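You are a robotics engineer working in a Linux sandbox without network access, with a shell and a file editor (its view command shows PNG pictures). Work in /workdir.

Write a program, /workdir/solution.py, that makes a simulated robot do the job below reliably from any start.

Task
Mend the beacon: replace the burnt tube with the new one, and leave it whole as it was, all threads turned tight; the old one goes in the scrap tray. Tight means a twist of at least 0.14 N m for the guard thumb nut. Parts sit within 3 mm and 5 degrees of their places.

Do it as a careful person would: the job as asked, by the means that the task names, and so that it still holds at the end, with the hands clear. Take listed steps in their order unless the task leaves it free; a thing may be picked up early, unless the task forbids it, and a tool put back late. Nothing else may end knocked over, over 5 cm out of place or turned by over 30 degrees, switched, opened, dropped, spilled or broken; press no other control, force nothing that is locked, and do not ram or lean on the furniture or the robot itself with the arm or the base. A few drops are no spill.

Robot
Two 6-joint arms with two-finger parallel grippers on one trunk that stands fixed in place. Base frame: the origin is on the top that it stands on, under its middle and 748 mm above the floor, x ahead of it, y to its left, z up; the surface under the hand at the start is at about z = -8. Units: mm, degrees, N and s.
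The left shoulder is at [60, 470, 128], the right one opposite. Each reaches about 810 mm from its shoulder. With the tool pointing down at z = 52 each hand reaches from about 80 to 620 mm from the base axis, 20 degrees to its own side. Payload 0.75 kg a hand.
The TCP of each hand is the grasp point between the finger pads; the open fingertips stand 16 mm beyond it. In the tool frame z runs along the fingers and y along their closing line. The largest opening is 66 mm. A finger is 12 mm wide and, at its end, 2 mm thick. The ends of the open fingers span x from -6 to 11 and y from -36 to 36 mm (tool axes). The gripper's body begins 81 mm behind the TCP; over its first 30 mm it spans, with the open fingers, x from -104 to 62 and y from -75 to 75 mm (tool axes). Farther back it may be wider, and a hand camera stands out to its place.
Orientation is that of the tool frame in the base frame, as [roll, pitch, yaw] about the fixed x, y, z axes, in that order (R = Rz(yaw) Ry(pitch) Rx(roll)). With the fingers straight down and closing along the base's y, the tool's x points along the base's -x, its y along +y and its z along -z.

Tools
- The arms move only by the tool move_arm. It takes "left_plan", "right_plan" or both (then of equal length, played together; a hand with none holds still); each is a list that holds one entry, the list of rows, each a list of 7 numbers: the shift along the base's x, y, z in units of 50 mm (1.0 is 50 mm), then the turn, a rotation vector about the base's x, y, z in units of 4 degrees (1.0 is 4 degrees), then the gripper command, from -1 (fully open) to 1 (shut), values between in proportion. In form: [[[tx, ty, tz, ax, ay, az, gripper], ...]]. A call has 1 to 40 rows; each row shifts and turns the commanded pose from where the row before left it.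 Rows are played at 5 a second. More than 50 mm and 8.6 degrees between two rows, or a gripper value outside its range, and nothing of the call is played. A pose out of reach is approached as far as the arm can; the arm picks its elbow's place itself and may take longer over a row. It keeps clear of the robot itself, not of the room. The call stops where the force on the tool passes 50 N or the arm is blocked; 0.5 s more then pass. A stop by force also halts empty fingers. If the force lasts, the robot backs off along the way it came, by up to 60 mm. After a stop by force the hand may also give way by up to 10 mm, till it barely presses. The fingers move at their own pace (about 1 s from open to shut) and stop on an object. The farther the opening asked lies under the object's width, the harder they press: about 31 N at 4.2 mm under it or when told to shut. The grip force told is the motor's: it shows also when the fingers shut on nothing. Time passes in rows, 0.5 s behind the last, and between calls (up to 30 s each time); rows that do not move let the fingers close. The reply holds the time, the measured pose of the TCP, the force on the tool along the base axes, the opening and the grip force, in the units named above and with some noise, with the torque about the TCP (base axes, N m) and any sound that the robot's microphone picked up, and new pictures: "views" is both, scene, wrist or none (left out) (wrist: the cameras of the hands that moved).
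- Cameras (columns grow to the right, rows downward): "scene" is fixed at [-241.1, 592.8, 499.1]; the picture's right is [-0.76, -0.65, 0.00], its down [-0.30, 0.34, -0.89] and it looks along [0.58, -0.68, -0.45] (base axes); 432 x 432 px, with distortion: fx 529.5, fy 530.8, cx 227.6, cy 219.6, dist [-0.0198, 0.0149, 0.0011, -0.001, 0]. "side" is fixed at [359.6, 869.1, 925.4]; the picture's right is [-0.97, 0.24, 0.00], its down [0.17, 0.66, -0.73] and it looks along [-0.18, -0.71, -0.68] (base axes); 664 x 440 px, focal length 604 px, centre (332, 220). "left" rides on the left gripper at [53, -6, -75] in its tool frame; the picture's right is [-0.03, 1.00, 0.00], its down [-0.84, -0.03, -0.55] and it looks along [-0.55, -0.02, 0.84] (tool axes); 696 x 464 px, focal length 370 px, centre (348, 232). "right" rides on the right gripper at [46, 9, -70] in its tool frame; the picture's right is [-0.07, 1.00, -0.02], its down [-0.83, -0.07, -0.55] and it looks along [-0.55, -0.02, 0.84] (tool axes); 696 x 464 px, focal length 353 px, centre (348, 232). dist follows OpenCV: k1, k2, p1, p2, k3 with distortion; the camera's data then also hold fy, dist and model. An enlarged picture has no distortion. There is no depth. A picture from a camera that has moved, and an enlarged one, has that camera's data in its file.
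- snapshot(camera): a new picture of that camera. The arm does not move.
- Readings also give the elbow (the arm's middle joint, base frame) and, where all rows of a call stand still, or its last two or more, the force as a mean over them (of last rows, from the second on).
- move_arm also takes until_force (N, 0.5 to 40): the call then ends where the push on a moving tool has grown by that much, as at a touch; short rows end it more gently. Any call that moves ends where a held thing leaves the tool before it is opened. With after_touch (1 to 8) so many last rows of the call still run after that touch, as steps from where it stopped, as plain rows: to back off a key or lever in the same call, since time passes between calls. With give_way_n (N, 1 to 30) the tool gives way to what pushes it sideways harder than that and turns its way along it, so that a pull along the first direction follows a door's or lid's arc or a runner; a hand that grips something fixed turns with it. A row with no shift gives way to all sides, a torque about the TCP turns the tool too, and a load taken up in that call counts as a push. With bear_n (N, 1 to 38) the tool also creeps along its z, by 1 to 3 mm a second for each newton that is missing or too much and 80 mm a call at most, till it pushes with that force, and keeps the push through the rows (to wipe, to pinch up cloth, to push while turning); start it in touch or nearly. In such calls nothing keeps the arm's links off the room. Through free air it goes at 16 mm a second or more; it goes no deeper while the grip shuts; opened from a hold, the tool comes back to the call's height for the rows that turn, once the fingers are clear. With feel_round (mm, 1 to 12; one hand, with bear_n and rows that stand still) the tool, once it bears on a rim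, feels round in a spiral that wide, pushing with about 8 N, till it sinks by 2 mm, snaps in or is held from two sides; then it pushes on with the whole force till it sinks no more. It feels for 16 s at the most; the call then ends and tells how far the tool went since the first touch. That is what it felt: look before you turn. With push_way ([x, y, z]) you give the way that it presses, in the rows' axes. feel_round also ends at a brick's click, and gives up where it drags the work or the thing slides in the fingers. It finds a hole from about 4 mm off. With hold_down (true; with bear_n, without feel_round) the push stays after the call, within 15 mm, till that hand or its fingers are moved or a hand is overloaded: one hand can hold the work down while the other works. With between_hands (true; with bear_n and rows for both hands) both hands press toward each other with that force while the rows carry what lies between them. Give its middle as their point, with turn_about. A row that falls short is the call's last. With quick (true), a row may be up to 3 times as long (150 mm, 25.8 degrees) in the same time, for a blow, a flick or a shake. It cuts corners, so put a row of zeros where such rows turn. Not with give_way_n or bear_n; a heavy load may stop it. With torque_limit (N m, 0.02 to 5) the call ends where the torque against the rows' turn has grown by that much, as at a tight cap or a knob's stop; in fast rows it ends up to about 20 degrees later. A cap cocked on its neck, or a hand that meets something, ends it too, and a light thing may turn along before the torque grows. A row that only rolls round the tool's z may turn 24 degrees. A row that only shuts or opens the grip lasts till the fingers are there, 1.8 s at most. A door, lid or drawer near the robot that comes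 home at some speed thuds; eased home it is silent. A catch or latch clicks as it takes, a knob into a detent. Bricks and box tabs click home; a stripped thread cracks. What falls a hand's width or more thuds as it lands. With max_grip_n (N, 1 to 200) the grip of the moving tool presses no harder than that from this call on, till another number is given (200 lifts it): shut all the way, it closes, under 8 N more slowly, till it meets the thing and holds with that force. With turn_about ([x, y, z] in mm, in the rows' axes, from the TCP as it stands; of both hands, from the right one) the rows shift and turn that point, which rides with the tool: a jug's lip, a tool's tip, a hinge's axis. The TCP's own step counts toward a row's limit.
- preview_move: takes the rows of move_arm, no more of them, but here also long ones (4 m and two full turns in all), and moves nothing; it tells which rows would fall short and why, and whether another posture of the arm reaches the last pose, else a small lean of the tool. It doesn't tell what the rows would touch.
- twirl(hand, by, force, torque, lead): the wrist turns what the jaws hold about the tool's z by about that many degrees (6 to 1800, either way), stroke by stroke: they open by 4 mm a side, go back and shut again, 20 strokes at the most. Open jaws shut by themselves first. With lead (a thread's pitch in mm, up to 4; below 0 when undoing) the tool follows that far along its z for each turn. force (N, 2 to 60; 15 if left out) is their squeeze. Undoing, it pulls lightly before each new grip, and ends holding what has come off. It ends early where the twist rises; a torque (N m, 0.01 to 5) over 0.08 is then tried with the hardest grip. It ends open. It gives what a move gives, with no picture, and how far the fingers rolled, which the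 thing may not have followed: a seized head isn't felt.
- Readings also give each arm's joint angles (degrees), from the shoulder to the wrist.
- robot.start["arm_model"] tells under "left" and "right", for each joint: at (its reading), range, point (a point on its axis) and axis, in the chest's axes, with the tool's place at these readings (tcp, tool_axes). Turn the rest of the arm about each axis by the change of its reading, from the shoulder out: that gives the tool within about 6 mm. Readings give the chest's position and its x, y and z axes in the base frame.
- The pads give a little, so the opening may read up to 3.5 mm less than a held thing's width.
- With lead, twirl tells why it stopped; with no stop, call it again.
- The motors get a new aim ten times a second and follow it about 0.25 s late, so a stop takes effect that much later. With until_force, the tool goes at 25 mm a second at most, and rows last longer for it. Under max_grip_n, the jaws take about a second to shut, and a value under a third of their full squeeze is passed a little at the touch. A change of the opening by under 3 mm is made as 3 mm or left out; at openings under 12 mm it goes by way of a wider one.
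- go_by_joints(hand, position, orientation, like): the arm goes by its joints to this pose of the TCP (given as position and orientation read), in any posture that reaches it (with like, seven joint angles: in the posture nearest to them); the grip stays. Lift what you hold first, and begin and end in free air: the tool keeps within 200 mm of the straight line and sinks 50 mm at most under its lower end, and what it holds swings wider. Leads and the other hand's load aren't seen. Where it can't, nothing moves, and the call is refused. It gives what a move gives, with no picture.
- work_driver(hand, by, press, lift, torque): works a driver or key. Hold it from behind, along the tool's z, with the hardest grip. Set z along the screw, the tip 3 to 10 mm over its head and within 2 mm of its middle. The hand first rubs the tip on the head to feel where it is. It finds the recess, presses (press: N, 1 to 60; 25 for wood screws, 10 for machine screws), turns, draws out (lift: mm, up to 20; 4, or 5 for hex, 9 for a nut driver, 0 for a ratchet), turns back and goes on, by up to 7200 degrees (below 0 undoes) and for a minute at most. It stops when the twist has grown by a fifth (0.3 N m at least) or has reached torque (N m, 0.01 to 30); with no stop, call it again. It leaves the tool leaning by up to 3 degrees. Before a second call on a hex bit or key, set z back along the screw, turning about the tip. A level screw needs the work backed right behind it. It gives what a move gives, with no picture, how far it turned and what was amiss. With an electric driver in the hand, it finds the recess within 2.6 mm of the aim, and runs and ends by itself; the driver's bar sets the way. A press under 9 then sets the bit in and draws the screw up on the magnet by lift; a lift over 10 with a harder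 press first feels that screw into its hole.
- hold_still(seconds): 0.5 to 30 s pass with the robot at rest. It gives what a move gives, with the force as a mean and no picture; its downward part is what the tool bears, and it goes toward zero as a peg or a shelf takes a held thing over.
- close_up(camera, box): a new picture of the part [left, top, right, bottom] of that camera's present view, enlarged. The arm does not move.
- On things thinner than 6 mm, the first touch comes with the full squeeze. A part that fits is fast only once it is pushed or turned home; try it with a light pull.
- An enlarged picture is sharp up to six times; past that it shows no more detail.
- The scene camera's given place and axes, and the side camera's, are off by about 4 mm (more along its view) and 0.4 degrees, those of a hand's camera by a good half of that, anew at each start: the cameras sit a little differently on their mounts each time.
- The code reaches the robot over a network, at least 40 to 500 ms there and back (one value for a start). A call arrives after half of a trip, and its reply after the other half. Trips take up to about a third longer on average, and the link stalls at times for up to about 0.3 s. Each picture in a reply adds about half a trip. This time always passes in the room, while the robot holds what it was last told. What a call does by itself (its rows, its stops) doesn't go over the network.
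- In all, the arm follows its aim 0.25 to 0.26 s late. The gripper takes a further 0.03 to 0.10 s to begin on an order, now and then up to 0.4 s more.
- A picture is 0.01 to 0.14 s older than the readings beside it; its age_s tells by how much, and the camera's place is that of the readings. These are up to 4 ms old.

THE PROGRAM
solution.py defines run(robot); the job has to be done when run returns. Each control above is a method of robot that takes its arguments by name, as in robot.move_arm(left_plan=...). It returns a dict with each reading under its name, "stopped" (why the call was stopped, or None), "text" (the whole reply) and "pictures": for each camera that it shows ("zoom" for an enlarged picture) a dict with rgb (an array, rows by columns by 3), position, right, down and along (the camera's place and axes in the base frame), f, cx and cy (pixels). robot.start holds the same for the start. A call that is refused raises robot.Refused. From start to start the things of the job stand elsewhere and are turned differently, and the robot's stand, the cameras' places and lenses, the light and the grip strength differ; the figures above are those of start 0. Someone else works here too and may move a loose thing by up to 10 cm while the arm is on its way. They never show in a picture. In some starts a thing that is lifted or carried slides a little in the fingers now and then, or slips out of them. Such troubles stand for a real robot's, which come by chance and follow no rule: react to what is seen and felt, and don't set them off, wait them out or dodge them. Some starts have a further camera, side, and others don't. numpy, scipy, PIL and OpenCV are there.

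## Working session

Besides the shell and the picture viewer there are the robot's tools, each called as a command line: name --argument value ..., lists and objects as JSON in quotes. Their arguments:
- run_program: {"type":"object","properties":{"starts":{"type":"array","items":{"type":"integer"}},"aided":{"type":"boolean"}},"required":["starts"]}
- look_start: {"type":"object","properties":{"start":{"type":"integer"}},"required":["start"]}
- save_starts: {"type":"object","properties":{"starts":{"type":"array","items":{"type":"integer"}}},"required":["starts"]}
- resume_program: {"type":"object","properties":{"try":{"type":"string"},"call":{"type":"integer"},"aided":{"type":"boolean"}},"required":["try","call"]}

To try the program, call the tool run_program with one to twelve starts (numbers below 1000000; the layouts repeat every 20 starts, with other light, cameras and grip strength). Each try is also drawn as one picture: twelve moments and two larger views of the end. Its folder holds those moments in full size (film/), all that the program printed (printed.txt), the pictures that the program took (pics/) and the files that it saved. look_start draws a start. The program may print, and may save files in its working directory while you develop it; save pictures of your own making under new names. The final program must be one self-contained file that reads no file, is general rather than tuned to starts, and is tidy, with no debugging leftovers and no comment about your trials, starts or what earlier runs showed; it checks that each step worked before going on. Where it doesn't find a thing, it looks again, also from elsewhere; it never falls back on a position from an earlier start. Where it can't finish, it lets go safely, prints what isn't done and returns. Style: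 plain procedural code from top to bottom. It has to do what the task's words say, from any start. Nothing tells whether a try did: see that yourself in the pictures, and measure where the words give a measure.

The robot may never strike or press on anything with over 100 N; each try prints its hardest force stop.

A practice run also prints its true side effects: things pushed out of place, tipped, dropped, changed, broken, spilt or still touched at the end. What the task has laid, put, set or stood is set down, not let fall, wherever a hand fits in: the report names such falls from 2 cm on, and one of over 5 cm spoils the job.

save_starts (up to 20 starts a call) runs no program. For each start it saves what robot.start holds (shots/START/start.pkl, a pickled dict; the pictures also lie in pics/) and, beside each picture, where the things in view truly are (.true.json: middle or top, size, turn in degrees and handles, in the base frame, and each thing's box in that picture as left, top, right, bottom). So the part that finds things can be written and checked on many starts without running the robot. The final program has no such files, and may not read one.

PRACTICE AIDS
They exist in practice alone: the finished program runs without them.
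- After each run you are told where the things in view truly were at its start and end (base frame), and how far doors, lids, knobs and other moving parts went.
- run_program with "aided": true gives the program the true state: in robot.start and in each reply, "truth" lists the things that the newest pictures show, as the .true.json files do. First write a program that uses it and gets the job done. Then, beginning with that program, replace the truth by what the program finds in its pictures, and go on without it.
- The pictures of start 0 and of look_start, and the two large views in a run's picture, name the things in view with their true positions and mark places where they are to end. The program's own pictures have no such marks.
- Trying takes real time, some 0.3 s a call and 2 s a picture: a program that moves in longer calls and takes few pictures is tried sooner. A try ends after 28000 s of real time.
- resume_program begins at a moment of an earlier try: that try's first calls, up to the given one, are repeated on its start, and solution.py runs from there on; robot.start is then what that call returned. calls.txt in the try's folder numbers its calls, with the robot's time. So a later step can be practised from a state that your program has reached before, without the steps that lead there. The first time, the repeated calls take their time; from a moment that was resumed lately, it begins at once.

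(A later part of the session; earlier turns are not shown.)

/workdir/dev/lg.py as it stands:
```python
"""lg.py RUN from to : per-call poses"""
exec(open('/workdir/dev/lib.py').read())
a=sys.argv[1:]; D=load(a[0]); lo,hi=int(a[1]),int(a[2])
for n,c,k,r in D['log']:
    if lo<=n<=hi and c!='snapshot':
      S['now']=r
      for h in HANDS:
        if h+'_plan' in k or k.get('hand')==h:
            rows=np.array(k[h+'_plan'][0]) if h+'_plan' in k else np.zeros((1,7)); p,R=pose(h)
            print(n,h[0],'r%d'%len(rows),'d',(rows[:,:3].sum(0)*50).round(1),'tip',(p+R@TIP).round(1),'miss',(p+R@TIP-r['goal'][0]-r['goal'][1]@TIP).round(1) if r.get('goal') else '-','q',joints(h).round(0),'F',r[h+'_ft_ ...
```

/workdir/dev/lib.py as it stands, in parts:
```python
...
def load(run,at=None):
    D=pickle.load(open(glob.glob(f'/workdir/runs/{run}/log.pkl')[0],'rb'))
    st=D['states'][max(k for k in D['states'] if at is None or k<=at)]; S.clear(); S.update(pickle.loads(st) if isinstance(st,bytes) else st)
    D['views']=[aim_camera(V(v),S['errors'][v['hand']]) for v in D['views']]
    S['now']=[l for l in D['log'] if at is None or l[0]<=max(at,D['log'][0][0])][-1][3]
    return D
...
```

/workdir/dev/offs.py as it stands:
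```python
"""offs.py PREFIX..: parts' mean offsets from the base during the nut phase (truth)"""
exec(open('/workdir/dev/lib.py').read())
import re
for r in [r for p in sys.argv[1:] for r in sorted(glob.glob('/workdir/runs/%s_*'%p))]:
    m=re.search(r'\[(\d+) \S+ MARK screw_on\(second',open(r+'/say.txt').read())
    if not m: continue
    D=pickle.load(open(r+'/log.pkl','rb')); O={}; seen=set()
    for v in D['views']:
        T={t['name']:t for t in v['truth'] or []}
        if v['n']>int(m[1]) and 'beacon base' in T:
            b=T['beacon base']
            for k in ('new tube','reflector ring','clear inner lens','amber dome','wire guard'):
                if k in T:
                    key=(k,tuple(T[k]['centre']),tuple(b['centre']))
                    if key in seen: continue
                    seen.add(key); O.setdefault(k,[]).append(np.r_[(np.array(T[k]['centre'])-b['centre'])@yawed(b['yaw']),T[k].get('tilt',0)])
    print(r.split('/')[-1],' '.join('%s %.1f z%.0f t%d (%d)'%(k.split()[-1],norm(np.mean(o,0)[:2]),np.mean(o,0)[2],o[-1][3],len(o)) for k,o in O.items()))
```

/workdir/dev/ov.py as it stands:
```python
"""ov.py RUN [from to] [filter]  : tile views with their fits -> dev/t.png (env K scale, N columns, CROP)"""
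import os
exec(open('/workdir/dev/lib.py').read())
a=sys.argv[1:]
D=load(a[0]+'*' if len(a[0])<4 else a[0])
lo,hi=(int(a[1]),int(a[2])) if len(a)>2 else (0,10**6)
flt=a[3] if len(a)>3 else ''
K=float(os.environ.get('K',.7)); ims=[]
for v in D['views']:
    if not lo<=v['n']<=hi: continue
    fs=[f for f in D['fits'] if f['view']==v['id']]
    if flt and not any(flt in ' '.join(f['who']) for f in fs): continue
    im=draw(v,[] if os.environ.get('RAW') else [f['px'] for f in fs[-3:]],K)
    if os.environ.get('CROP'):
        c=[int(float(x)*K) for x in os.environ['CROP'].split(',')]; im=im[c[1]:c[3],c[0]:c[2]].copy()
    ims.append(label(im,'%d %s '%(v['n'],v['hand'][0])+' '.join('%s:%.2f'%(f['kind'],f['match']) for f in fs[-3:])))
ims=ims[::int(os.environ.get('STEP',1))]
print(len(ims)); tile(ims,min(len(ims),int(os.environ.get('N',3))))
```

run_program --starts '[82,101,103,104,107,109,110,112,115,116,118,119]' --aided true

```text
start 82: the program ran to its end; ended at 1861 s after 1210 calls; force stops 1, the hardest at 50 N; side effects: none; picture: runs/051_start82/film.png
truly, at the start (base frame, mm): beacon base middle [157.0, 206.0, 25.0], turned -96.0 degrees; new tube middle [434.0, 439.0, 13.0], turned -145.0 degrees; amber dome middle [157.0, 206.0, 67.0], turned -96.0 degrees; wire guard middle [157.0, 206.0, 80.0], turned -96.0 degrees; guard thumb nut middle [163.0, 263.0, 46.0], turned 36.0 degrees; guard thumb nut middle [152.0, 148.0, 46.0], turned 144.0 degrees; scrap top [406.0, -192.0, 2.0], turned -71.0 degrees; spare tube holder middle [334.0, 418.0, 7.0], turned -121.0 degrees; alarm clock middle [652.0, -440.0, 75.0], turned -127.0 degrees; scrap tray middle [406.0, -192.0, 17.0], turned -71.0 degrees; fuse bin middle [490.0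, 631.0, 65.0], turned -90.0 degrees; leaflet middle [521.0, 130.0, 134.0], turned -86.0 degrees
truly, at the end (base frame, mm): beacon base middle [175.0, 208.0, 25.0], turned -101.0 degrees; new tube middle [175.0, 208.0, 50.0], turned -101.0 degrees; amber dome middle [177.0, 208.0, 67.0], turned -101.0 degrees; wire guard middle [176.0, 208.0, 80.0], turned -101.0 degrees; guard thumb nut middle [186.0, 264.0, 45.0], turned 69.0 degrees; guard thumb nut middle [163.0, 151.0, 45.0], turned -12.0 degrees; burnt tube middle [409.0, -186.0, 18.0], turned -163.0 degrees; scrap top [406.0, -192.0, 2.0], turned -71.0 degrees; spare tube holder middle [334.0, 418.0, 7.0], turned -121.0 degrees; scrap tray middle [406.0, -192.0, 17.0], turned -71.0 degrees; leaflet middle [521.0, 130.0, 134.0], turned -86.0 degrees; fuse bin middle [490.0, 631.0, 65.0], turned -90.0 degrees; alarm clock middle [652.0, -440.0, 75.0], turned -127.0 degrees

start 101: the program ran to its end; ended at 1835 s after 1280 calls; force stops 0; side effects: none; picture: runs/051_start101/film.png
truly, at the start (base frame, mm): beacon base middle [228.0, -30.0, 27.0], turned -59.0 degrees; new tube middle [280.0, 99.0, 14.0], turned -36.0 degrees; amber dome middle [228.0, -30.0, 69.0], turned -59.0 degrees; wire guard middle [228.0, -30.0, 82.0], turned -59.0 degrees; guard thumb nut middle [199.0, 20.0, 46.0], turned -59.0 degrees; guard thumb nut middle [258.0, -80.0, 46.0], turned -59.0 degrees; scrap top [277.0, -273.0, 3.0], turned -95.0 degrees; scrap tray middle [277.0, -273.0, 16.0], turned -95.0 degrees; leaflet middle [478.0, 108.0, 141.0], turned -92.0 degrees; alarm clock middle [495.0, -515.0, 72.0], turned -116.0 degrees; spare tube holder middle [266.0, 338.0, 9.0],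 turned -55.0 degrees
truly, at the end (base frame, mm): beacon base middle [218.0, -39.0, 27.0], turned -50.0 degrees; new tube middle [218.0, -39.0, 52.0], turned -50.0 degrees; amber dome middle [220.0, -37.0, 69.0], turned -50.0 degrees; wire guard middle [218.0, -38.0, 82.0], turned -49.0 degrees; guard thumb nut middle [181.0, 5.0, 46.0], turned 119.0 degrees; guard thumb nut middle [256.0, -83.0, 46.0], turned 45.0 degrees; burnt tube middle [260.0, -272.0, 18.0], turned 126.0 degrees; scrap top [277.0, -273.0, 3.0], turned -96.0 degrees; scrap tray middle [277.0, -273.0, 16.0], turned -96.0 degrees; spare tube holder middle [266.0, 338.0, 9.0], turned -55.0 degrees; fuse bin middle [444.0, 512.0, 64.0], turned -108.0 degrees; alarm clock middle [495.0, -515.0, 72.0], turned -116.0 degrees; leaflet middle [478.0, 108.0, 141.0], turned -92.0 degrees

start 103: the program ran to its end; ended at 1517 s after 1099 calls; force stops 0; side effects: none; picture: runs/051_start103/film.png
truly, at the start (base frame, mm): beacon base middle [241.0, 7.0, 22.0], turned -76.0 degrees; new tube middle [166.0, 282.0, 9.0], turned -135.0 degrees; amber dome middle [241.0, 6.0, 66.0], turned -76.0 degrees; wire guard middle [241.0, 7.0, 79.0], turned -76.0 degrees; guard thumb nut middle [226.0, 65.0, 44.0], turned 96.0 degrees; guard thumb nut middle [255.0, -51.0, 44.0], turned -10.0 degrees; scrap top [284.0, -259.0, -2.0], turned -95.0 degrees; leaflet middle [469.0, 81.0, 121.0], turned -99.0 degrees; scrap tray middle [284.0, -259.0, 13.0], turned -95.0 degrees; spare tube holder middle [304.0, 351.0, 33.0], turned -93.0 degrees; alarm clock middle [431.0, -556.0, 73.0], turned -159.0 degrees
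truly, at the end (base frame, mm): beacon base middle [239.0, 5.0, 22.0], turned -76.0 degrees; new tube middle [239.0, 5.0, 48.0], turned -76.0 degrees; amber dome middle [239.0, 7.0, 66.0], turned -75.0 degrees; wire guard middle [239.0, 6.0, 79.0], turned -76.0 degrees; guard thumb nut middle [224.0, 63.0, 43.0], turned -12.0 degrees; guard thumb nut middle [254.0, -52.0, 43.0], turned -90.0 degrees; burnt tube middle [279.0, -248.0, 25.0], turned 98.0 degrees; scrap top [284.0, -259.0, -2.0], turned -95.0 degrees; spare tube holder middle [304.0, 351.0, 33.0], turned -93.0 degrees; scrap tray middle [284.0, -259.0, 13.0], turned -95.0 degrees; alarm clock middle [431.0, -556.0, 73.0], turned -159.0 degrees; fuse bin middle [537.0, 514.0, 54.0], turned -95.0 degrees; leaflet middle [469.0, 81.0, 121.0], turned -99.0 degrees

start 104: the program ran to its end; ended at 765 s after 375 calls; force stops 0; side effects: none; picture: runs/051_start104/film.png
truly, at the start (base frame, mm): beacon base middle [151.0, 179.0, 25.0], turned -29.0 degrees; new tube middle [280.0, 246.0, 12.0], turned -80.0 degrees; amber dome middle [151.0, 179.0, 68.0], turned -29.0 degrees; wire guard middle [151.0, 179.0, 81.0], turned -29.0 degrees; guard thumb nut middle [100.0, 207.0, 46.0], turned -173.0 degrees; guard thumb nut middle [202.0, 150.0, 46.0], turned 95.0 degrees; scrap top [354.0, -195.0, 1.0], turned -94.0 degrees; alarm clock middle [662.0, -427.0, 71.0], turned -59.0 degrees; spare tube holder middle [247.0, 396.0, 7.0], turned -123.0 degrees; scrap tray middle [354.0, -195.0, 15.0], turned -94.0 degrees; leaflet middle [463.0, 181.0, 126.0], turned -75.0 degrees; fuse bin middle [355.0, 619.0, 58.0], turned -77.0 degrees
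truly, at the end (base frame, mm): beacon base middle [152.0, 179.0, 25.0], turned -29.0 degrees; new tube middle [299.0, 130.0, 27.0], turned -154.0 degrees; amber dome middle [152.0, 179.0, 68.0], turned -29.0 degrees; wire guard middle [152.0, 179.0, 81.0], turned -29.0 degrees; guard thumb nut middle [101.0, 207.0, 46.0], turned -173.0 degrees; guard thumb nut middle [-83.0, 149.0, 4.0], turned -27.0 degrees; scrap top [354.0, -195.0, 1.0], turned -94.0 degrees; spare tube holder middle [247.0, 396.0, 7.0], turned -123.0 degrees; leaflet middle [463.0, 181.0, 126.0], turned -75.0 degrees; scrap tray middle [354.0, -195.0, 15.0], turned -94.0 degrees; fuse bin middle [355.0, 619.0, 58.0], turned -77.0 degrees
Stopped: the first nut was not found. Not done: take off the first nut; take off the second nut; take off the guard; take off the dome; take off the lens; take off the ring; put the burnt tube in the tray; put on the new tube; put on the ring; put on the lens; put on the dome; put on the guard; turn the first nut tight; turn the second nut tight

start 107: the program ran to its end; ended at 402 s after 236 calls; force stops 0; side effects: none; picture: runs/051_start107/film.png
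truly, at the start (base frame, mm): beacon base middle [150.0, 5.0, 24.0], turned -89.0 degrees; new tube middle [199.0, 326.0, 11.0], turned -179.0 degrees; amber dome middle [150.0, 5.0, 66.0], turned -89.0 degrees; wire guard middle [150.0, 5.0, 80.0], turned -89.0 degrees; guard thumb nut middle [149.0, 64.0, 44.0], turned -89.0 degrees; guard thumb nut middle [150.0, -53.0, 44.0], turned 51.0 degrees; scrap top [259.0, -253.0, 0.0], turned -105.0 degrees; leaflet middle [471.0, 151.0, 135.0], turned -96.0 degrees; scrap tray middle [259.0, -253.0, 13.0], turned -105.0 degrees; spare tube holder middle [312.0, 406.0, 34.0], turned 140.0 degrees
truly, at the end (base frame, mm): beacon base middle [147.0, 6.0, 24.0], turned -92.0 degrees; new tube middle [282.0, 170.0, 26.0], turned -144.0 degrees; amber dome middle [148.0, 5.0, 66.0], turned -91.0 degrees; wire guard middle [147.0, 6.0, 80.0], turned -92.0 degrees; guard thumb nut middle [149.0, 64.0, 44.0], turned -92.0 degrees; guard thumb nut middle [194.0, -147.0, 3.0], turned -55.0 degrees; scrap top [259.0, -253.0, 0.0], turned -105.0 degrees; spare tube holder middle [312.0, 406.0, 34.0], turned 140.0 degrees; scrap tray middle [259.0, -253.0, 13.0], turned -105.0 degrees; leaflet middle [471.0, 151.0, 135.0], turned -96.0 degrees; alarm clock middle [483.0, -538.0, 67.0], turned -127.0 degrees; fuse bin middle [477.0, 582.0, 63.0], turned -102.0 degrees
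Stopped: the first nut did not come off. Not done: take off the first nut; take off the second nut; take off the guard; take off the dome; take off the lens; take off the ring; put the burnt tube in the tray; put on the new tube; put on the ring; put on the lens; put on the dome; put on the guard; turn the first nut tight; turn the second nut tight

start 109: the program ran to its end; ended at 2162 s after 1232 calls; force stops 0; side effects: none; picture: runs/051_start109/film.png
truly, at the start (base frame, mm): beacon base middle [133.0, 111.0, 25.0], turned -99.0 degrees; new tube middle [265.0, -72.0, 13.0], turned -158.0 degrees; amber dome middle [133.0, 111.0, 67.0], turned -99.0 degrees; wire guard middle [133.0, 111.0, 81.0], turned -99.0 degrees; guard thumb nut middle [142.0, 168.0, 46.0], turned 169.0 degrees; guard thumb nut middle [124.0, 54.0, 45.0], turned -99.0 degrees; scrap top [146.0, -209.0, 2.0], turned -74.0 degrees; alarm clock middle [423.0, -662.0, 80.0], turned -113.0 degrees; leaflet middle [476.0, -161.0, 127.0], turned -95.0 degrees; spare tube holder middle [352.0, 215.0, 7.0], turned -148.0 degrees; fuse bin middle [527.0, 412.0, 63.0], turned -102.0 degrees; scrap tray middle [146.0, -209.0, 14.0], turned -74.0 degrees
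truly, at the end (base frame, mm): beacon base middle [132.0, 110.0, 25.0], turned -101.0 degrees; new tube middle [132.0, 110.0, 50.0], turned -101.0 degrees; amber dome middle [133.0, 109.0, 67.0], turned -100.0 degrees; wire guard middle [133.0, 110.0, 80.0], turned -101.0 degrees; guard thumb nut middle [143.0, 167.0, 45.0], turned -46.0 degrees; guard thumb nut middle [121.0, 54.0, 45.0], turned -40.0 degrees; burnt tube middle [142.0, -202.0, 16.0], turned -164.0 degrees; scrap top [146.0, -209.0, 2.0], turned -74.0 degrees; leaflet middle [476.0, -161.0, 127.0], turned -95.0 degrees; fuse bin middle [527.0, 412.0, 63.0], turned -102.0 degrees; spare tube holder middle [352.0, 215.0, 7.0], turned -148.0 degrees; scrap tray middle [146.0, -209.0, 14.0], turned -74.0 degrees; alarm clock middle [423.0, -662.0, 80.0], turned -113.0 degrees

start 110: the program ran to its end; ended at 2086 s after 1271 calls; force stops 0; side effects: none; picture: runs/051_start110/film.png
truly, at the start (base frame, mm): beacon base middle [287.0, 93.0, 27.0], turned -121.0 degrees; new tube middle [282.0, 222.0, 14.0], turned -40.0 degrees; amber dome middle [286.0, 93.0, 73.0], turned -120.0 degrees; wire guard middle [287.0, 93.0, 87.0], turned -120.0 degrees; guard thumb nut middle [318.0, 147.0, 49.0], turned -120.0 degrees; guard thumb nut middle [255.0, 40.0, 50.0], turned -167.0 degrees; scrap top [229.0, -145.0, 2.0], turned -171.0 degrees; spare tube holder middle [380.0, 284.0, 8.0], turned -45.0 degrees; leaflet middle [512.0, -22.0, 139.0], turned -107.0 degrees; scrap tray middle [229.0, -145.0, 14.0], turned -171.0 degrees; fuse bin middle [634.0, 415.0, 61.0], turned -82.0 degrees
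truly, at the end (base frame, mm): beacon base middle [276.0, 103.0, 27.0], turned -120.0 degrees; new tube middle [276.0, 103.0, 54.0], turned -120.0 degrees; amber dome middle [276.0, 103.0, 73.0], turned -120.0 degrees; wire guard middle [275.0, 103.0, 87.0], turned -120.0 degrees; guard thumb nut middle [307.0, 156.0, 49.0], turned -11.0 degrees; guard thumb nut middle [245.0, 49.0, 49.0], turned -43.0 degrees; burnt tube middle [228.0, -140.0, 30.0], turned 44.0 degrees; scrap top [229.0, -145.0, 2.0], turned -171.0 degrees; spare tube holder middle [380.0, 284.0, 8.0], turned -45.0 degrees; alarm clock middle [426.0, -568.0, 76.0], turned -172.0 degrees; scrap tray middle [229.0, -145.0, 14.0], turned -171.0 degrees; fuse bin middle [634.0, 415.0, 61.0], turned -82.0 degrees; leaflet middle [512.0, -22.0, 139.0], turned -107.0 degrees

start 112: the program ran to its end; ended at 1797 s after 1117 calls; force stops 0; side effects: none; picture: runs/051_start112/film.png
truly, at the start (base frame, mm): beacon base middle [226.0, 201.0, 22.0], turned -91.0 degrees; new tube middle [234.0, 475.0, 9.0], turned 43.0 degrees; amber dome middle [226.0, 201.0, 64.0], turned -91.0 degrees; wire guard middle [226.0, 201.0, 78.0], turned -91.0 degrees; guard thumb nut middle [228.0, 260.0, 42.0], turned -91.0 degrees; guard thumb nut middle [225.0, 143.0, 44.0], turned -55.0 degrees; scrap top [193.0, 9.0, -2.0], turned -158.0 degrees; spare tube holder middle [290.0, 399.0, 32.0], turned -138.0 degrees; alarm clock middle [649.0, -322.0, 75.0], turned -82.0 degrees; leaflet middle [513.0, 115.0, 123.0], turned -77.0 degrees; fuse bin middle [440.0, 617.0, 54.0], turned -95.0 degrees
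truly, at the end (base frame, mm): beacon base middle [236.0, 199.0, 22.0], turned -100.0 degrees; new tube middle [236.0, 199.0, 47.0], turned -100.0 degrees; amber dome middle [238.0, 200.0, 64.0], turned -100.0 degrees; wire guard middle [237.0, 200.0, 78.0], turned -100.0 degrees; guard thumb nut middle [246.0, 257.0, 42.0], turned 152.0 degrees; guard thumb nut middle [227.0, 142.0, 42.0], turned -87.0 degrees; burnt tube middle [183.0, 15.0, 25.0], turned 106.0 degrees; scrap top [194.0, 12.0, -2.0], turned -158.0 degrees; spare tube holder middle [290.0, 399.0, 32.0], turned -138.0 degrees; fuse bin middle [440.0, 617.0, 54.0], turned -95.0 degrees; leaflet middle [513.0, 115.0, 123.0], turned -77.0 degrees; alarm clock middle [649.0, -322.0, 75.0], turned -82.0 degrees

start 115: the program ran to its end; ended at 2166 s after 1246 calls; force stops 0; side effects: none; picture: runs/051_start115/film.png
truly, at the start (base frame, mm): beacon base middle [161.0, 46.0, 24.0], turned -65.0 degrees; new tube middle [27.0, 243.0, 11.0], turned -119.0 degrees; amber dome middle [160.0, 47.0, 68.0], turned -65.0 degrees; wire guard middle [160.0, 47.0, 81.0], turned -65.0 degrees; guard thumb nut middle [135.0, 100.0, 46.0], turned -108.0 degrees; guard thumb nut middle [186.0, -8.0, 45.0], turned 107.0 degrees; scrap top [185.0, -234.0, 0.0], turned -89.0 degrees; leaflet middle [380.0, -4.0, 131.0], turned -91.0 degrees; spare tube holder middle [267.0, 336.0, 35.0], turned -23.0 degrees; scrap tray middle [185.0, -234.0, 15.0], turned -89.0 degrees
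truly, at the end (base frame, mm): beacon base middle [161.0, 46.0, 24.0], turned -91.0 degrees; new tube middle [161.0, 46.0, 50.0], turned -91.0 degrees; amber dome middle [160.0, 47.0, 68.0], turned -100.0 degrees; wire guard middle [162.0, 46.0, 81.0], turned -91.0 degrees; guard thumb nut middle [162.0, 105.0, 45.0], turned -87.0 degrees; guard thumb nut middle [160.0, -14.0, 45.0], turned 66.0 degrees; burnt tube middle [192.0, -234.0, 28.0], turned 42.0 degrees; scrap top [186.0, -234.0, 0.0], turned -89.0 degrees; spare tube holder middle [267.0, 336.0, 35.0], turned -23.0 degrees; alarm clock middle [384.0, -496.0, 77.0], turned -122.0 degrees; fuse bin middle [402.0, 544.0, 62.0], turned -93.0 degrees; scrap tray middle [186.0, -234.0, 15.0], turned -89.0 degrees; leaflet middle [380.0, -4.0, 131.0], turned -91.0 degrees

start 116: the program ran to its end; ended at 1772 s after 1233 calls; force stops 0; side effects: none; picture: runs/051_start116/film.png
truly, at the start (base frame, mm): beacon base middle [218.0, 113.0, 24.0], turned -48.0 degrees; new tube middle [118.0, 247.0, 12.0], turned -73.0 degrees; amber dome middle [218.0, 113.0, 67.0], turned -48.0 degrees; wire guard middle [218.0, 113.0, 80.0], turned -48.0 degrees; guard thumb nut middle [179.0, 156.0, 45.0], turned -37.0 degrees; guard thumb nut middle [258.0, 70.0, 46.0], turned 98.0 degrees; scrap top [345.0, -169.0, 1.0], turned -81.0 degrees; scrap tray middle [345.0, -169.0, 14.0], turned -81.0 degrees; leaflet middle [470.0, 123.0, 132.0], turned -76.0 degrees; spare tube holder middle [234.0, 424.0, 6.0], turned -100.0 degrees
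truly, at the end (base frame, mm): beacon base middle [218.0, 115.0, 24.0], turned -45.0 degrees; new tube middle [218.0, 115.0, 49.0], turned -45.0 degrees; amber dome middle [219.0, 116.0, 67.0], turned -43.0 degrees; wire guard middle [218.0, 116.0, 80.0], turned -45.0 degrees; guard thumb nut middle [176.0, 156.0, 44.0], turned -99.0 degrees; guard thumb nut middle [259.0, 74.0, 44.0], turned 6.0 degrees; burnt tube middle [348.0, -193.0, 16.0], turned -176.0 degrees; scrap top [345.0, -169.0, 1.0], turned -81.0 degrees; spare tube holder middle [234.0, 424.0, 6.0], turned -100.0 degrees; scrap tray middle [345.0, -169.0, 14.0], turned -81.0 degrees; leaflet middle [470.0, 123.0, 132.0], turned -76.0 degrees; fuse bin middle [336.0, 659.0, 63.0], turned -128.0 degrees; alarm clock middle [629.0, -299.0, 70.0], turned -49.0 degrees

start 118: the program ran to its end; ended at 2090 s after 1299 calls; force stops 0; side effects: none; picture: runs/051_start118/film.png
truly, at the start (base frame, mm): beacon base middle [208.0, 59.0, 23.0], turned -45.0 degrees; new tube middle [395.0, 42.0, 11.0], turned -43.0 degrees; amber dome middle [208.0, 59.0, 65.0], turned -45.0 degrees; wire guard middle [208.0, 59.0, 78.0], turned -45.0 degrees; guard thumb nut middle [168.0, 100.0, 43.0], turned -45.0 degrees; guard thumb nut middle [249.0, 18.0, 43.0], turned -45.0 degrees; scrap top [318.0, -140.0, 0.0], turned -84.0 degrees; spare tube holder middle [309.0, 200.0, 33.0], turned -18.0 degrees; scrap tray middle [318.0, -140.0, 14.0], turned -84.0 degrees; leaflet middle [579.0, -47.0, 135.0], turned -90.0 degrees; fuse bin middle [543.0, 412.0, 62.0], turned -87.0 degrees
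truly, at the end (base frame, mm): beacon base middle [209.0, 60.0, 23.0], turned -47.0 degrees; new tube middle [209.0, 60.0, 48.0], turned -47.0 degrees; amber dome middle [209.0, 60.0, 65.0], turned -46.0 degrees; wire guard middle [210.0, 60.0, 78.0], turned -47.0 degrees; guard thumb nut middle [170.0, 102.0, 43.0], turned -88.0 degrees; guard thumb nut middle [248.0, 19.0, 43.0], turned -151.0 degrees; burnt tube middle [316.0, -139.0, 26.0], turned 86.0 degrees; scrap top [319.0, -140.0, 0.0], turned -84.0 degrees; spare tube holder middle [309.0, 200.0, 33.0], turned -18.0 degrees; fuse bin middle [543.0, 412.0, 62.0], turned -87.0 degrees; scrap tray middle [319.0, -140.0, 14.0], turned -84.0 degrees

start 119: the program ran to its end; ended at 1880 s after 1295 calls; force stops 0; side effects: none; picture: runs/051_start119/film.png
truly, at the start (base frame, mm): beacon base middle [207.0, 67.0, 26.0], turned -116.0 degrees; new tube middle [279.0, 362.0, 14.0], turned -179.0 degrees; amber dome middle [207.0, 67.0, 69.0], turned -116.0 degrees; wire guard middle [207.0, 67.0, 82.0], turned -116.0 degrees; guard thumb nut middle [232.0, 120.0, 46.0], turned -116.0 degrees; guard thumb nut middle [181.0, 14.0, 47.0], turned -98.0 degrees; scrap top [204.0, -252.0, 2.0], turned -109.0 degrees; spare tube holder middle [317.0, 250.0, 36.0], turned -168.0 degrees; leaflet middle [433.0, -11.0, 129.0], turned -104.0 degrees; scrap tray middle [204.0, -252.0, 15.0], turned -109.0 degrees; fuse bin middle [556.0, 496.0, 58.0], turned -109.0 degrees; alarm clock middle [333.0, -520.0, 80.0], turned -174.0 degrees
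truly, at the end (base frame, mm): beacon base middle [207.0, 68.0, 26.0], turned -137.0 degrees; new tube middle [207.0, 68.0, 51.0], turned -137.0 degrees; amber dome middle [207.0, 68.0, 69.0], turned -135.0 degrees; wire guard middle [208.0, 67.0, 82.0], turned -137.0 degrees; guard thumb nut middle [250.0, 108.0, 46.0], turned 78.0 degrees; guard thumb nut middle [164.0, 28.0, 46.0], turned -41.0 degrees; burnt tube middle [203.0, -251.0, 29.0], turned 7.0 degrees; scrap top [204.0, -252.0, 2.0], turned -109.0 degrees; spare tube holder middle [317.0, 250.0, 36.0], turned -168.0 degrees; alarm clock middle [333.0, -520.0, 80.0], turned -174.0 degrees; scrap tray middle [204.0, -252.0, 15.0], turned -109.0 degrees; fuse bin middle [556.0, 496.0, 58.0], turned -109.0 degrees; leaflet middle [433.0, -11.0, 129.0], turned -104.0 degrees
```

```bash
cd /workdir; grep -A60 "MARK take_off" runs/051_start104/say.txt | cut -c1-150 | head -50; grep -A60 "MARK take_off" runs/051_start107/say.txt | cut -c1-150 | head -40; python dev/offs.py 051
```

```text
[136 250s] MARK take_off(left first nut 60)
[140 258s]   sight_on_beacon(left nut 60) -> <nut [204.3 148.2  36.9] yaw -29.8 tilt 0.1 m 0.85>
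[157 283s]   wrench(left -1) -> 0.10
[166 302s]   !  stopped in row 3 (left hand): the held thing left the tool; the comman [-0.01, -0.01]
[189 363s]   !  stopped in row 3 (left hand): the held thing left the tool; the comman [-0.11, -0.02]
[204 401s]   !  stopped in row 9 (left hand): the held thing left the tool; the comman [-0.07, 0.05]
[221 449s]   !  stopped in row 33 (left hand): the held thing left the tool; the comma [-0.03, 0.03]
[239 488s]   spin(left -1) -> 4.55
[260 518s]   lift_nut(left first nut) -> True
[260 518s]   turn_off(left first nut <nut [204.3 148.2  36.9] yaw -29.8 tilt 0.1 m 0.85>) -> True
[262 524s]   ! thud stopped in row 5 (left hand): the held thing left the tool; the comman [0.0, 0.04]
[267 531s]   sight_on_beacon(left nut 60) -> None
[267 531s] MARK stand_up(left first nut)
[271 536s]   look_closely(left first nut) -> None
[279 554s]   look_closely(left first nut) -> <nut [222.8  26.4   6. ] yaw -116.5 tilt 86.9 m 0.73>
[279 554s]   find(left first nut) -> <nut [222.8  26.4   6. ] yaw -116.5 tilt 86.9 m 0.73>
[293 577s]   pick_up(first nut (left right)) -> left
[310 604s]   look_closely(left first nut) -> None
[346 703s]   look_closely(left first nut) -> None
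[348 705s]   look_closely(left first nut) -> None
[353 716s]   look_closely(left first nut) -> None
[358 726s]   look_closely(left first nut) -> None
[363 736s]   look_closely(left first nut) -> None
[366 742s]   look_closely(left first nut) -> None
[369 750s]   look_closely(left first nut) -> None
[373 758s]   look_closely(left first nut) -> None
[375 765s] MARK end
[375 765s] real 757.5370798110962 cpu 139.546344025
[83 134s] MARK take_off(right first nut 60)
[88 144s]   sight_on_beacon(right nut 60) -> <nut [147.7 -50.5  36.2] yaw -90.1 tilt 0.2 m 0.93>
[105 164s]   wrench(right -1) -> 0.06
[111 174s]   !  stopped in row 21 (right hand): the held thing left the tool; the comm [0.02, 0.01]
[167 333s]   spin(right -1) -> 6.65
[187 353s]   lift_nut(right first nut) -> True
[187 353s]   turn_off(right first nut <nut [147.7 -50.5  36.2] yaw -90.1 tilt 0.2 m 0.93>) -> True
[189 356s]   !  stopped in row 4 (right hand): the held thing left the tool; the comma [0.05, 0.05]
[194 362s]   sight_on_beacon(right nut 60) -> <nut [142.3 -57.6  34.8] yaw -92.8 tilt 0.5 m 0.53>
[202 369s]   sight_on_beacon(right nut 60) -> <nut [142.2 -57.7  34.5] yaw -92.7 tilt 0.4 m 0.52>
[211 377s]   sight_on_beacon(right nut 60) -> <nut [142.3 -58.2  34.5] yaw -92.8 tilt 1.1 m 0.53>
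[220 385s]   sight_on_beacon(right nut 60) -> <nut [142.5 -57.5  34.2] yaw -92.8 tilt 0.8 m 0.52>
[228 392s]   sight_on_beacon(right nut 60) -> <nut [142.  -57.3  33.9] yaw -92.8 tilt 0.4 m 0.52>
[236 402s] MARK end
[236 402s] real 444.37013936042786 cpu 35.539809513
051_start101 tube 0.2 z25 t0 (13) dome 2.0 z42 t0 (17) guard 1.3 z55 t0 (16)
051_start103 tube 0.0 z26 t0 (4) dome 1.5 z44 t0 (4) guard 0.6 z57 t0 (6)
051_start109 tube 0.2 z25 t0 (6) dome 1.6 z42 t0 (8) guard 0.6 z56 t0 (9)
051_start110 tube 0.0 z27 t0 (8) ring 0.5 z18 t0 (10) dome 0.3 z46 t0 (11) guard 0.7 z60 t0 (14)
051_start112 tube 0.2 z25 t0 (6) ring 0.4 z16 t0 (8) lens 0.4 z35 t0 (9) dome 1.3 z42 t0 (9) guard 0.8 z56 t0 (9)
051_start115 tube 0.0 z26 t0 (10) dome 1.3 z44 t0 (11) guard 1.2 z57 t0 (13)
051_start116 tube 0.0 z25 t0 (7) ring 0.5 z16 t0 (7) dome 1.2 z43 t0 (8) guard 1.6 z56 t0 (10)
051_start118 tube 0.0 z25 t0 (10) dome 0.6 z42 t0 (12) guard 1.1 z55 t0 (13)
051_start119 tube 0.0 z25 t0 (7) ring 0.3 z16 t0 (10) dome 0.4 z43 t0 (9) guard 0.5 z56 t0 (13)
051_start82 tube 0.0 z25 t0 (8) dome 2.0 z42 t0 (14) guard 1.2 z55 t0 (9)
```

```bash
cd /workdir; python - <<'E'
exec(open('/workdir/dev/lib.py').read())
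for r,lo in (('051_start104',258),('051_start107',185)):
    D=load(r); last=None
    for v in D['views']:
        x=[(t['centre'],t.get('tilt')) for t in v['truth'] if 'nut' in t['name'] and abs(t['centre'][2]-45)>1.5]
        if v['n']>lo and x and x!=last: print(r,v['n'],x); last=x
E
python dev/lg.py 051_start104 259 309 | cut -c1-150; K=.6 N=3 python dev/ov.py 051_start104 267 318
```

```text
051_start104 260 [([204.0, 151.0, 68.0], 0)]
051_start104 266 [([215.0, 31.0, 6.0], 90)]
051_start104 293 [([216.0, 32.0, 29.0], 90)]
051_start104 297 [([-83.0, 151.0, 29.0], 173)]
051_start104 310 [([-83.0, 149.0, 4.0], 180)]
051_start107 187 [([147.0, -53.0, 67.0], 1)]
051_start107 193 [([194.0, -147.0, 3.0], 0)]
259 l r1 d [-0.2 -0.5  0.9] tip [203.1 149.9  66.3] miss [ 0.  -0.3  0.8] q [-64.  19.  99.  -2.  67. -31.] F [0.6, -1.5, -2.7] T 0.07 w 18.8 19.2  
261 l r4 d [-0.4  1.5 61.6] tip [202.2 150.7 124.1] miss [-0.8  0.7 -3.5] q [-64.  15.  92.  -2.  78. -32.] F [0.1, -0.3, -3.3] T -0.09 w 18.8 19.4  
262 l r5 d [-62.8 -80.6  -0.9] tip [143.3  73.1 129.1] miss [0.1 0.2 1.5] q [-77.  25.  77.  -1.  83. -16.] F [0.2, 0.0, -0.1] T 0.0 w 0.0 0.1 stopped
263 l r2 d [0. 0. 0.] tip [143.4  72.6 129.1] miss - q [-77.  25.  77.  -1.  83. -16.] F [0.5, -3.1, 1.8] T 0.02 w 28.8 0.1  
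264 l r2 d [ 0.1 -0.8 35.5] tip [143.5  72.2 156.5] miss [ 0.1 -0.4 -2.5] q [-77.  25.  72.  -1.  88. -16.] F [-0.1, -0.4, -3.4] T -0.03 w 28.8 0.1  
265 l r5 d [ 50.5  88.1 -22.2] tip [193.2 155.3 143.4] miss [ 0.7 -0.7  2.2] q [-65.  12.  92.  -2.  80. -33.] F [2.8, -5.3, 1.0] T -0.11 w 28.8 0.0  
267 l r1 d [11.5 -7.7 -4.7] tip [202.1 151.8 139.8] miss [-0.4  0.7 -0.5] q [-64.  14.  90.  -2.  81. -32.] F [-2.7, 4.1, -2.5] T 0.1 w 28.8 0.1  
268 l r2 d [0. 0. 0.] tip [202.1 151.9 139.9] miss - q [-64.  14.  90.  -2.  81. -32.] F [-2.7, 2.6, -2.1] T 0.1 w 66.0 0.1  
269 l r8 d [-68.1 -60.3 -17. ] tip [140.4  96.  121.2] miss [ 0.6  0.8 -0.4] q [-78.  18.  88.   1.  75.   3.] F [-0.8, 6.1, -1.0] T 0.07 w 66.0 0.1  
270 l r2 d [ -1.8   4.5 -26.2] tip [140.7  97.6  99.7] miss [ 0.9  2.5 -0.8] q [-78.  19.  91.   1.  70.   3.] F [0.5, -1.4, 2.2] T -0.07 w 66.0 0.1  
272 l r2 d [ 0.6 -2.8 38.5] tip [140.2  97.1 125. ] miss [-0.5 -0.5 -0.7] q [-78.  18.  88.   1.  75.   3.] F [1.6, 0.1, -3.1] T -0.03 w 66.0 0.0  
273 l r5 d [-10.1  46.7  87.5] tip [129.4 139.2 216.6] miss [-0.7 -1.8  2.6] q [-78.   7.  83.   1.  90.   3.] F [-0.2, -0.1, -2.2] T 0.1 w 66.0 0.1  
275 l r7 d [  83.8  -87.8 -101.4] tip [209.9  54.1 118.5] miss [ 0.1  1.  -3.3] q [-70.  30.  72.   1.  79.   3.] F [-2.4, 6.1, 0.1] T -0.07 w 66.0 0.
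276 l r2 d [ -4.5  -0.1 -18. ] tip [210.7  50.5 105.1] miss [ 0.9 -2.6  2. ] q [-70.  31.  74.   1.  76.   3.] F [-0.1, -0.1, 2.5] T 0.09 w 66.0 0.0  
278 l r9 d [-15.2 -18.3   3.1] tip [193.3  35.4 103.6] miss [-0.1  1.7  0.6] q [-73.  32.  71.   1.  78. -60.] F [-1.6, 6.3, -1.1] T -0.03 w 66.0 0.0 
280 l r2 d [0. 0. 0.] tip [193.7  33.5 104. ] miss - q [-73.  32.  71.   1.  77. -60.] F [-0.3, 1.6, 0.6] T -0.06 w 28.8 0.0  
281 l r26 d [  7.7   3.  -41.4] tip [210.8  31.1  61.1] miss [-4.   0.7 -0.3] q [-83.  26.  97.  38.  46. 102.] F [0.5, -7.0, -0.9] T 0.14 w 28.8 0.1 
282 l r2 d [  6.7   1.2 -22.1] tip [212.6  29.5  48.8] miss [-2.2 -1.   1.8] q [-83.  28.  97.  41.  44. 100.] F [0.3, -0.3, 2.7] T -0.03 w 28.8 0.1  
284 l r1 d [ 2.6 -4.6  3.7] tip [215.7  28.8  48.2] miss [ 0.5 -0.2 -0.6] q [-82.  28.  96.  40.  44. 101.] F [-1.3, 5.1, 0.0] T 0.01 w 28.8 0.1  
285 l r2 d [ -4.5   2.3 -15.3] tip [216.2  27.5  38.6] miss [ 1.  -1.4  2.4] q [-82.  29.  97.  41.  43.  99.] F [0.7, 0.3, 1.3] T -0.04 w 28.8 0.1  
286 l r1 d [ -1.2   1.4 -12. ] tip [214.3  28.8  27. ] miss [-0.9 -0.1  0.4] q [-82.  30.  98.  42.  41.  98.] F [0.2, -0.9, 3.1] T 0.0 w 28.8 0.0  
287 l r1 d [  0.3   0.1 -12.2] tip [214.3  30.3  13.8] miss [-0.9  1.4 -1.3] q [-82.  32.  99.  43.  40.  96.] F [0.2, -1.5, 2.1] T 0.02 w 28.8 0.0  
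288 l r1 d [-0.2 -1.  -2.4] tip [215.7  30.8  10.1] miss [ 0.5  1.8 -2.1] q [-82.  32.  99.  44.  40.  95.] F [1.1, 1.1, 2.4] T 0.04 w 28.8 0.1  
289 l r1 d [-0.7 -1.6 -5.2] tip [216.   27.3   6.3] miss [ 0.8 -1.7  1.2] q [-82.  33.  99.  46.  38.  93.] F [0.3, -0.8, 2.8] T -0.01 w 28.8 0.0  
290 l r1 d [-0.5  2.2 -2.1] tip [215.7  29.4   3.4] miss [ 0.4  0.5 -0.7] q [-82.  33.  99.  46.  38.  93.] F [0.5, -1.1, 1.8] T 0.03 w 28.8 0.1  
291 l r2 d [0. 0. 0.] tip [215.3  30.    3. ] miss - q [-82.  33.  99.  46.  38.  94.] F [-0.1, -0.4, 2.8] T 0.0 w 18.0 17.9  
292 l r3 d [ 2.2 -4.  36.9] tip [214.2  31.1  24.8] miss [-1.1  1.1 -3.2] q [-82.  30.  98.  42.  42.  98.] F [-0.3, 0.8, -3.3] T 0.04 w 18.0 18.4  
294 l r3 d [ 2.9  2.5 46.6] tip [214.6  31.1  72.7] miss [0.4 0.  1.8] q [-82.  25.  95.  37.  48. 105.] F [0.3, 0.4, -3.5] T 0.02 w 18.0 17.9  
295 l r15 d [-288.2  122.4  -11.9] tip [-82.2 146.6  72.5] miss [ 1.5 -0.3  2. ] q [-94.   3. 136. -91.  35. 128.] F [1.2, -4.1, -1.4] T -0.05 w 18.0 
296 l r3 d [ -2.1   2.  -50.9] tip [-84.9 148.5  28.2] miss [-1.2  1.6  1.2] q [ -94.   13.  139. -107.   36.  146.] F [0.9, -0.2, 2.1] T -0.01 w 18.0
298 l r1 d [ 3.9 -2.8 -7.9] tip [-85.3 146.9  19.3] miss [-1.2 -0.1 -1. ] q [ -94.   16.  139. -112.   38.  152.] F [-0.8, -1.1, 2.8] T 0.01 w 18.0 18
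299 l r1 d [ 1.1  0.2 -7.9] tip [-83.6 148.2  10.5] miss [ 0.6  1.2 -0.7] q [ -94.   18.  139. -114.   39.  156.] F [-0.6, -1.8, 2.9] T 0.04 w 18.0 18
300 l r1 d [-3.5 -2.1 -1.2] tip [-82.4 146.8   7. ] miss [ 1.7 -0.2 -1.1] q [ -94.   18.  139. -116.   39.  158.] F [0.5, 1.6, 2.2] T 0.01 w 18.0 18.7
301 l r1 d [-1.6  0.  -2.4] tip [-84.  147.8   3.7] miss [ 0.1  0.8 -0.8] q [ -94.   19.  139. -117.   39.  159.] F [1.5, 3.0, 3.7] T 0.03 w 18.4 18.0
302 l r1 d [-0.1 -0.5 -0.7] tip [-85.3 147.    3.8] miss [-1.2  0.   0.8] q [ -94.   20.  139. -117.   40.  160.] F [0.1, 1.2, 2.8] T -0.03 w 18.0 18.
303 l r1 d [ 3.2 -1.2  2.3] tip [-84.7 146.2   3.8] miss [-0.5 -0.8  0.7] q [ -94.   20.  139. -118.   40.  160.] F [-0.1, 0.0, -0.8] T -0.07 w 18.0 1
304 l r1 d [-1.7  0.   0.2] tip [-84.9 146.    4.8] miss - q [ -94.   20.  139. -117.   41.  160.] F [-0.9, 4.7, 2.2] T 0.1 w 18.0 18.3  
305 l r2 d [0. 0. 0.] tip [-84.3 145.    4.5] miss - q [ -94.   20.  139. -118.   41.  160.] F [-0.3, 1.7, -0.4] T -0.02 w 29.2 0.0  
306 l r3 d [-0.3 -2.5 16. ] tip [-84.5 143.9  17.5] miss [-0.2 -1.1  1. ] q [ -94.   17.  139. -114.   39.  156.] F [0.0, -0.3, -4.6] T 0.05 w 29.2 0.
307 l r2 d [ 1.1  1.1 22.2] tip [-85.2 145.3  38.7] miss [-0.9  0.3 -1.1] q [ -94.   11.  138. -107.   37.  146.] F [-0.2, 1.0, -3.7] T -0.06 w 29.2 0
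308 l r2 d [0. 0. 0.] tip [-85.  145.3  38.9] miss - q [ -94.   11.  139. -107.   37.  146.] F [0.2, 0.2, -4.1] T -0.08 w 66.0 0.0  
309 l r17 d [10.9 17.5 66.6] tip [-65.1 172.4 100.7] miss [ 5.3 -0.1  0.2] q [-113.    9.  104.    1.   68.    3.] F [1.2, 0.0, -3.3] T -0.08 w 66.0 0
11
```

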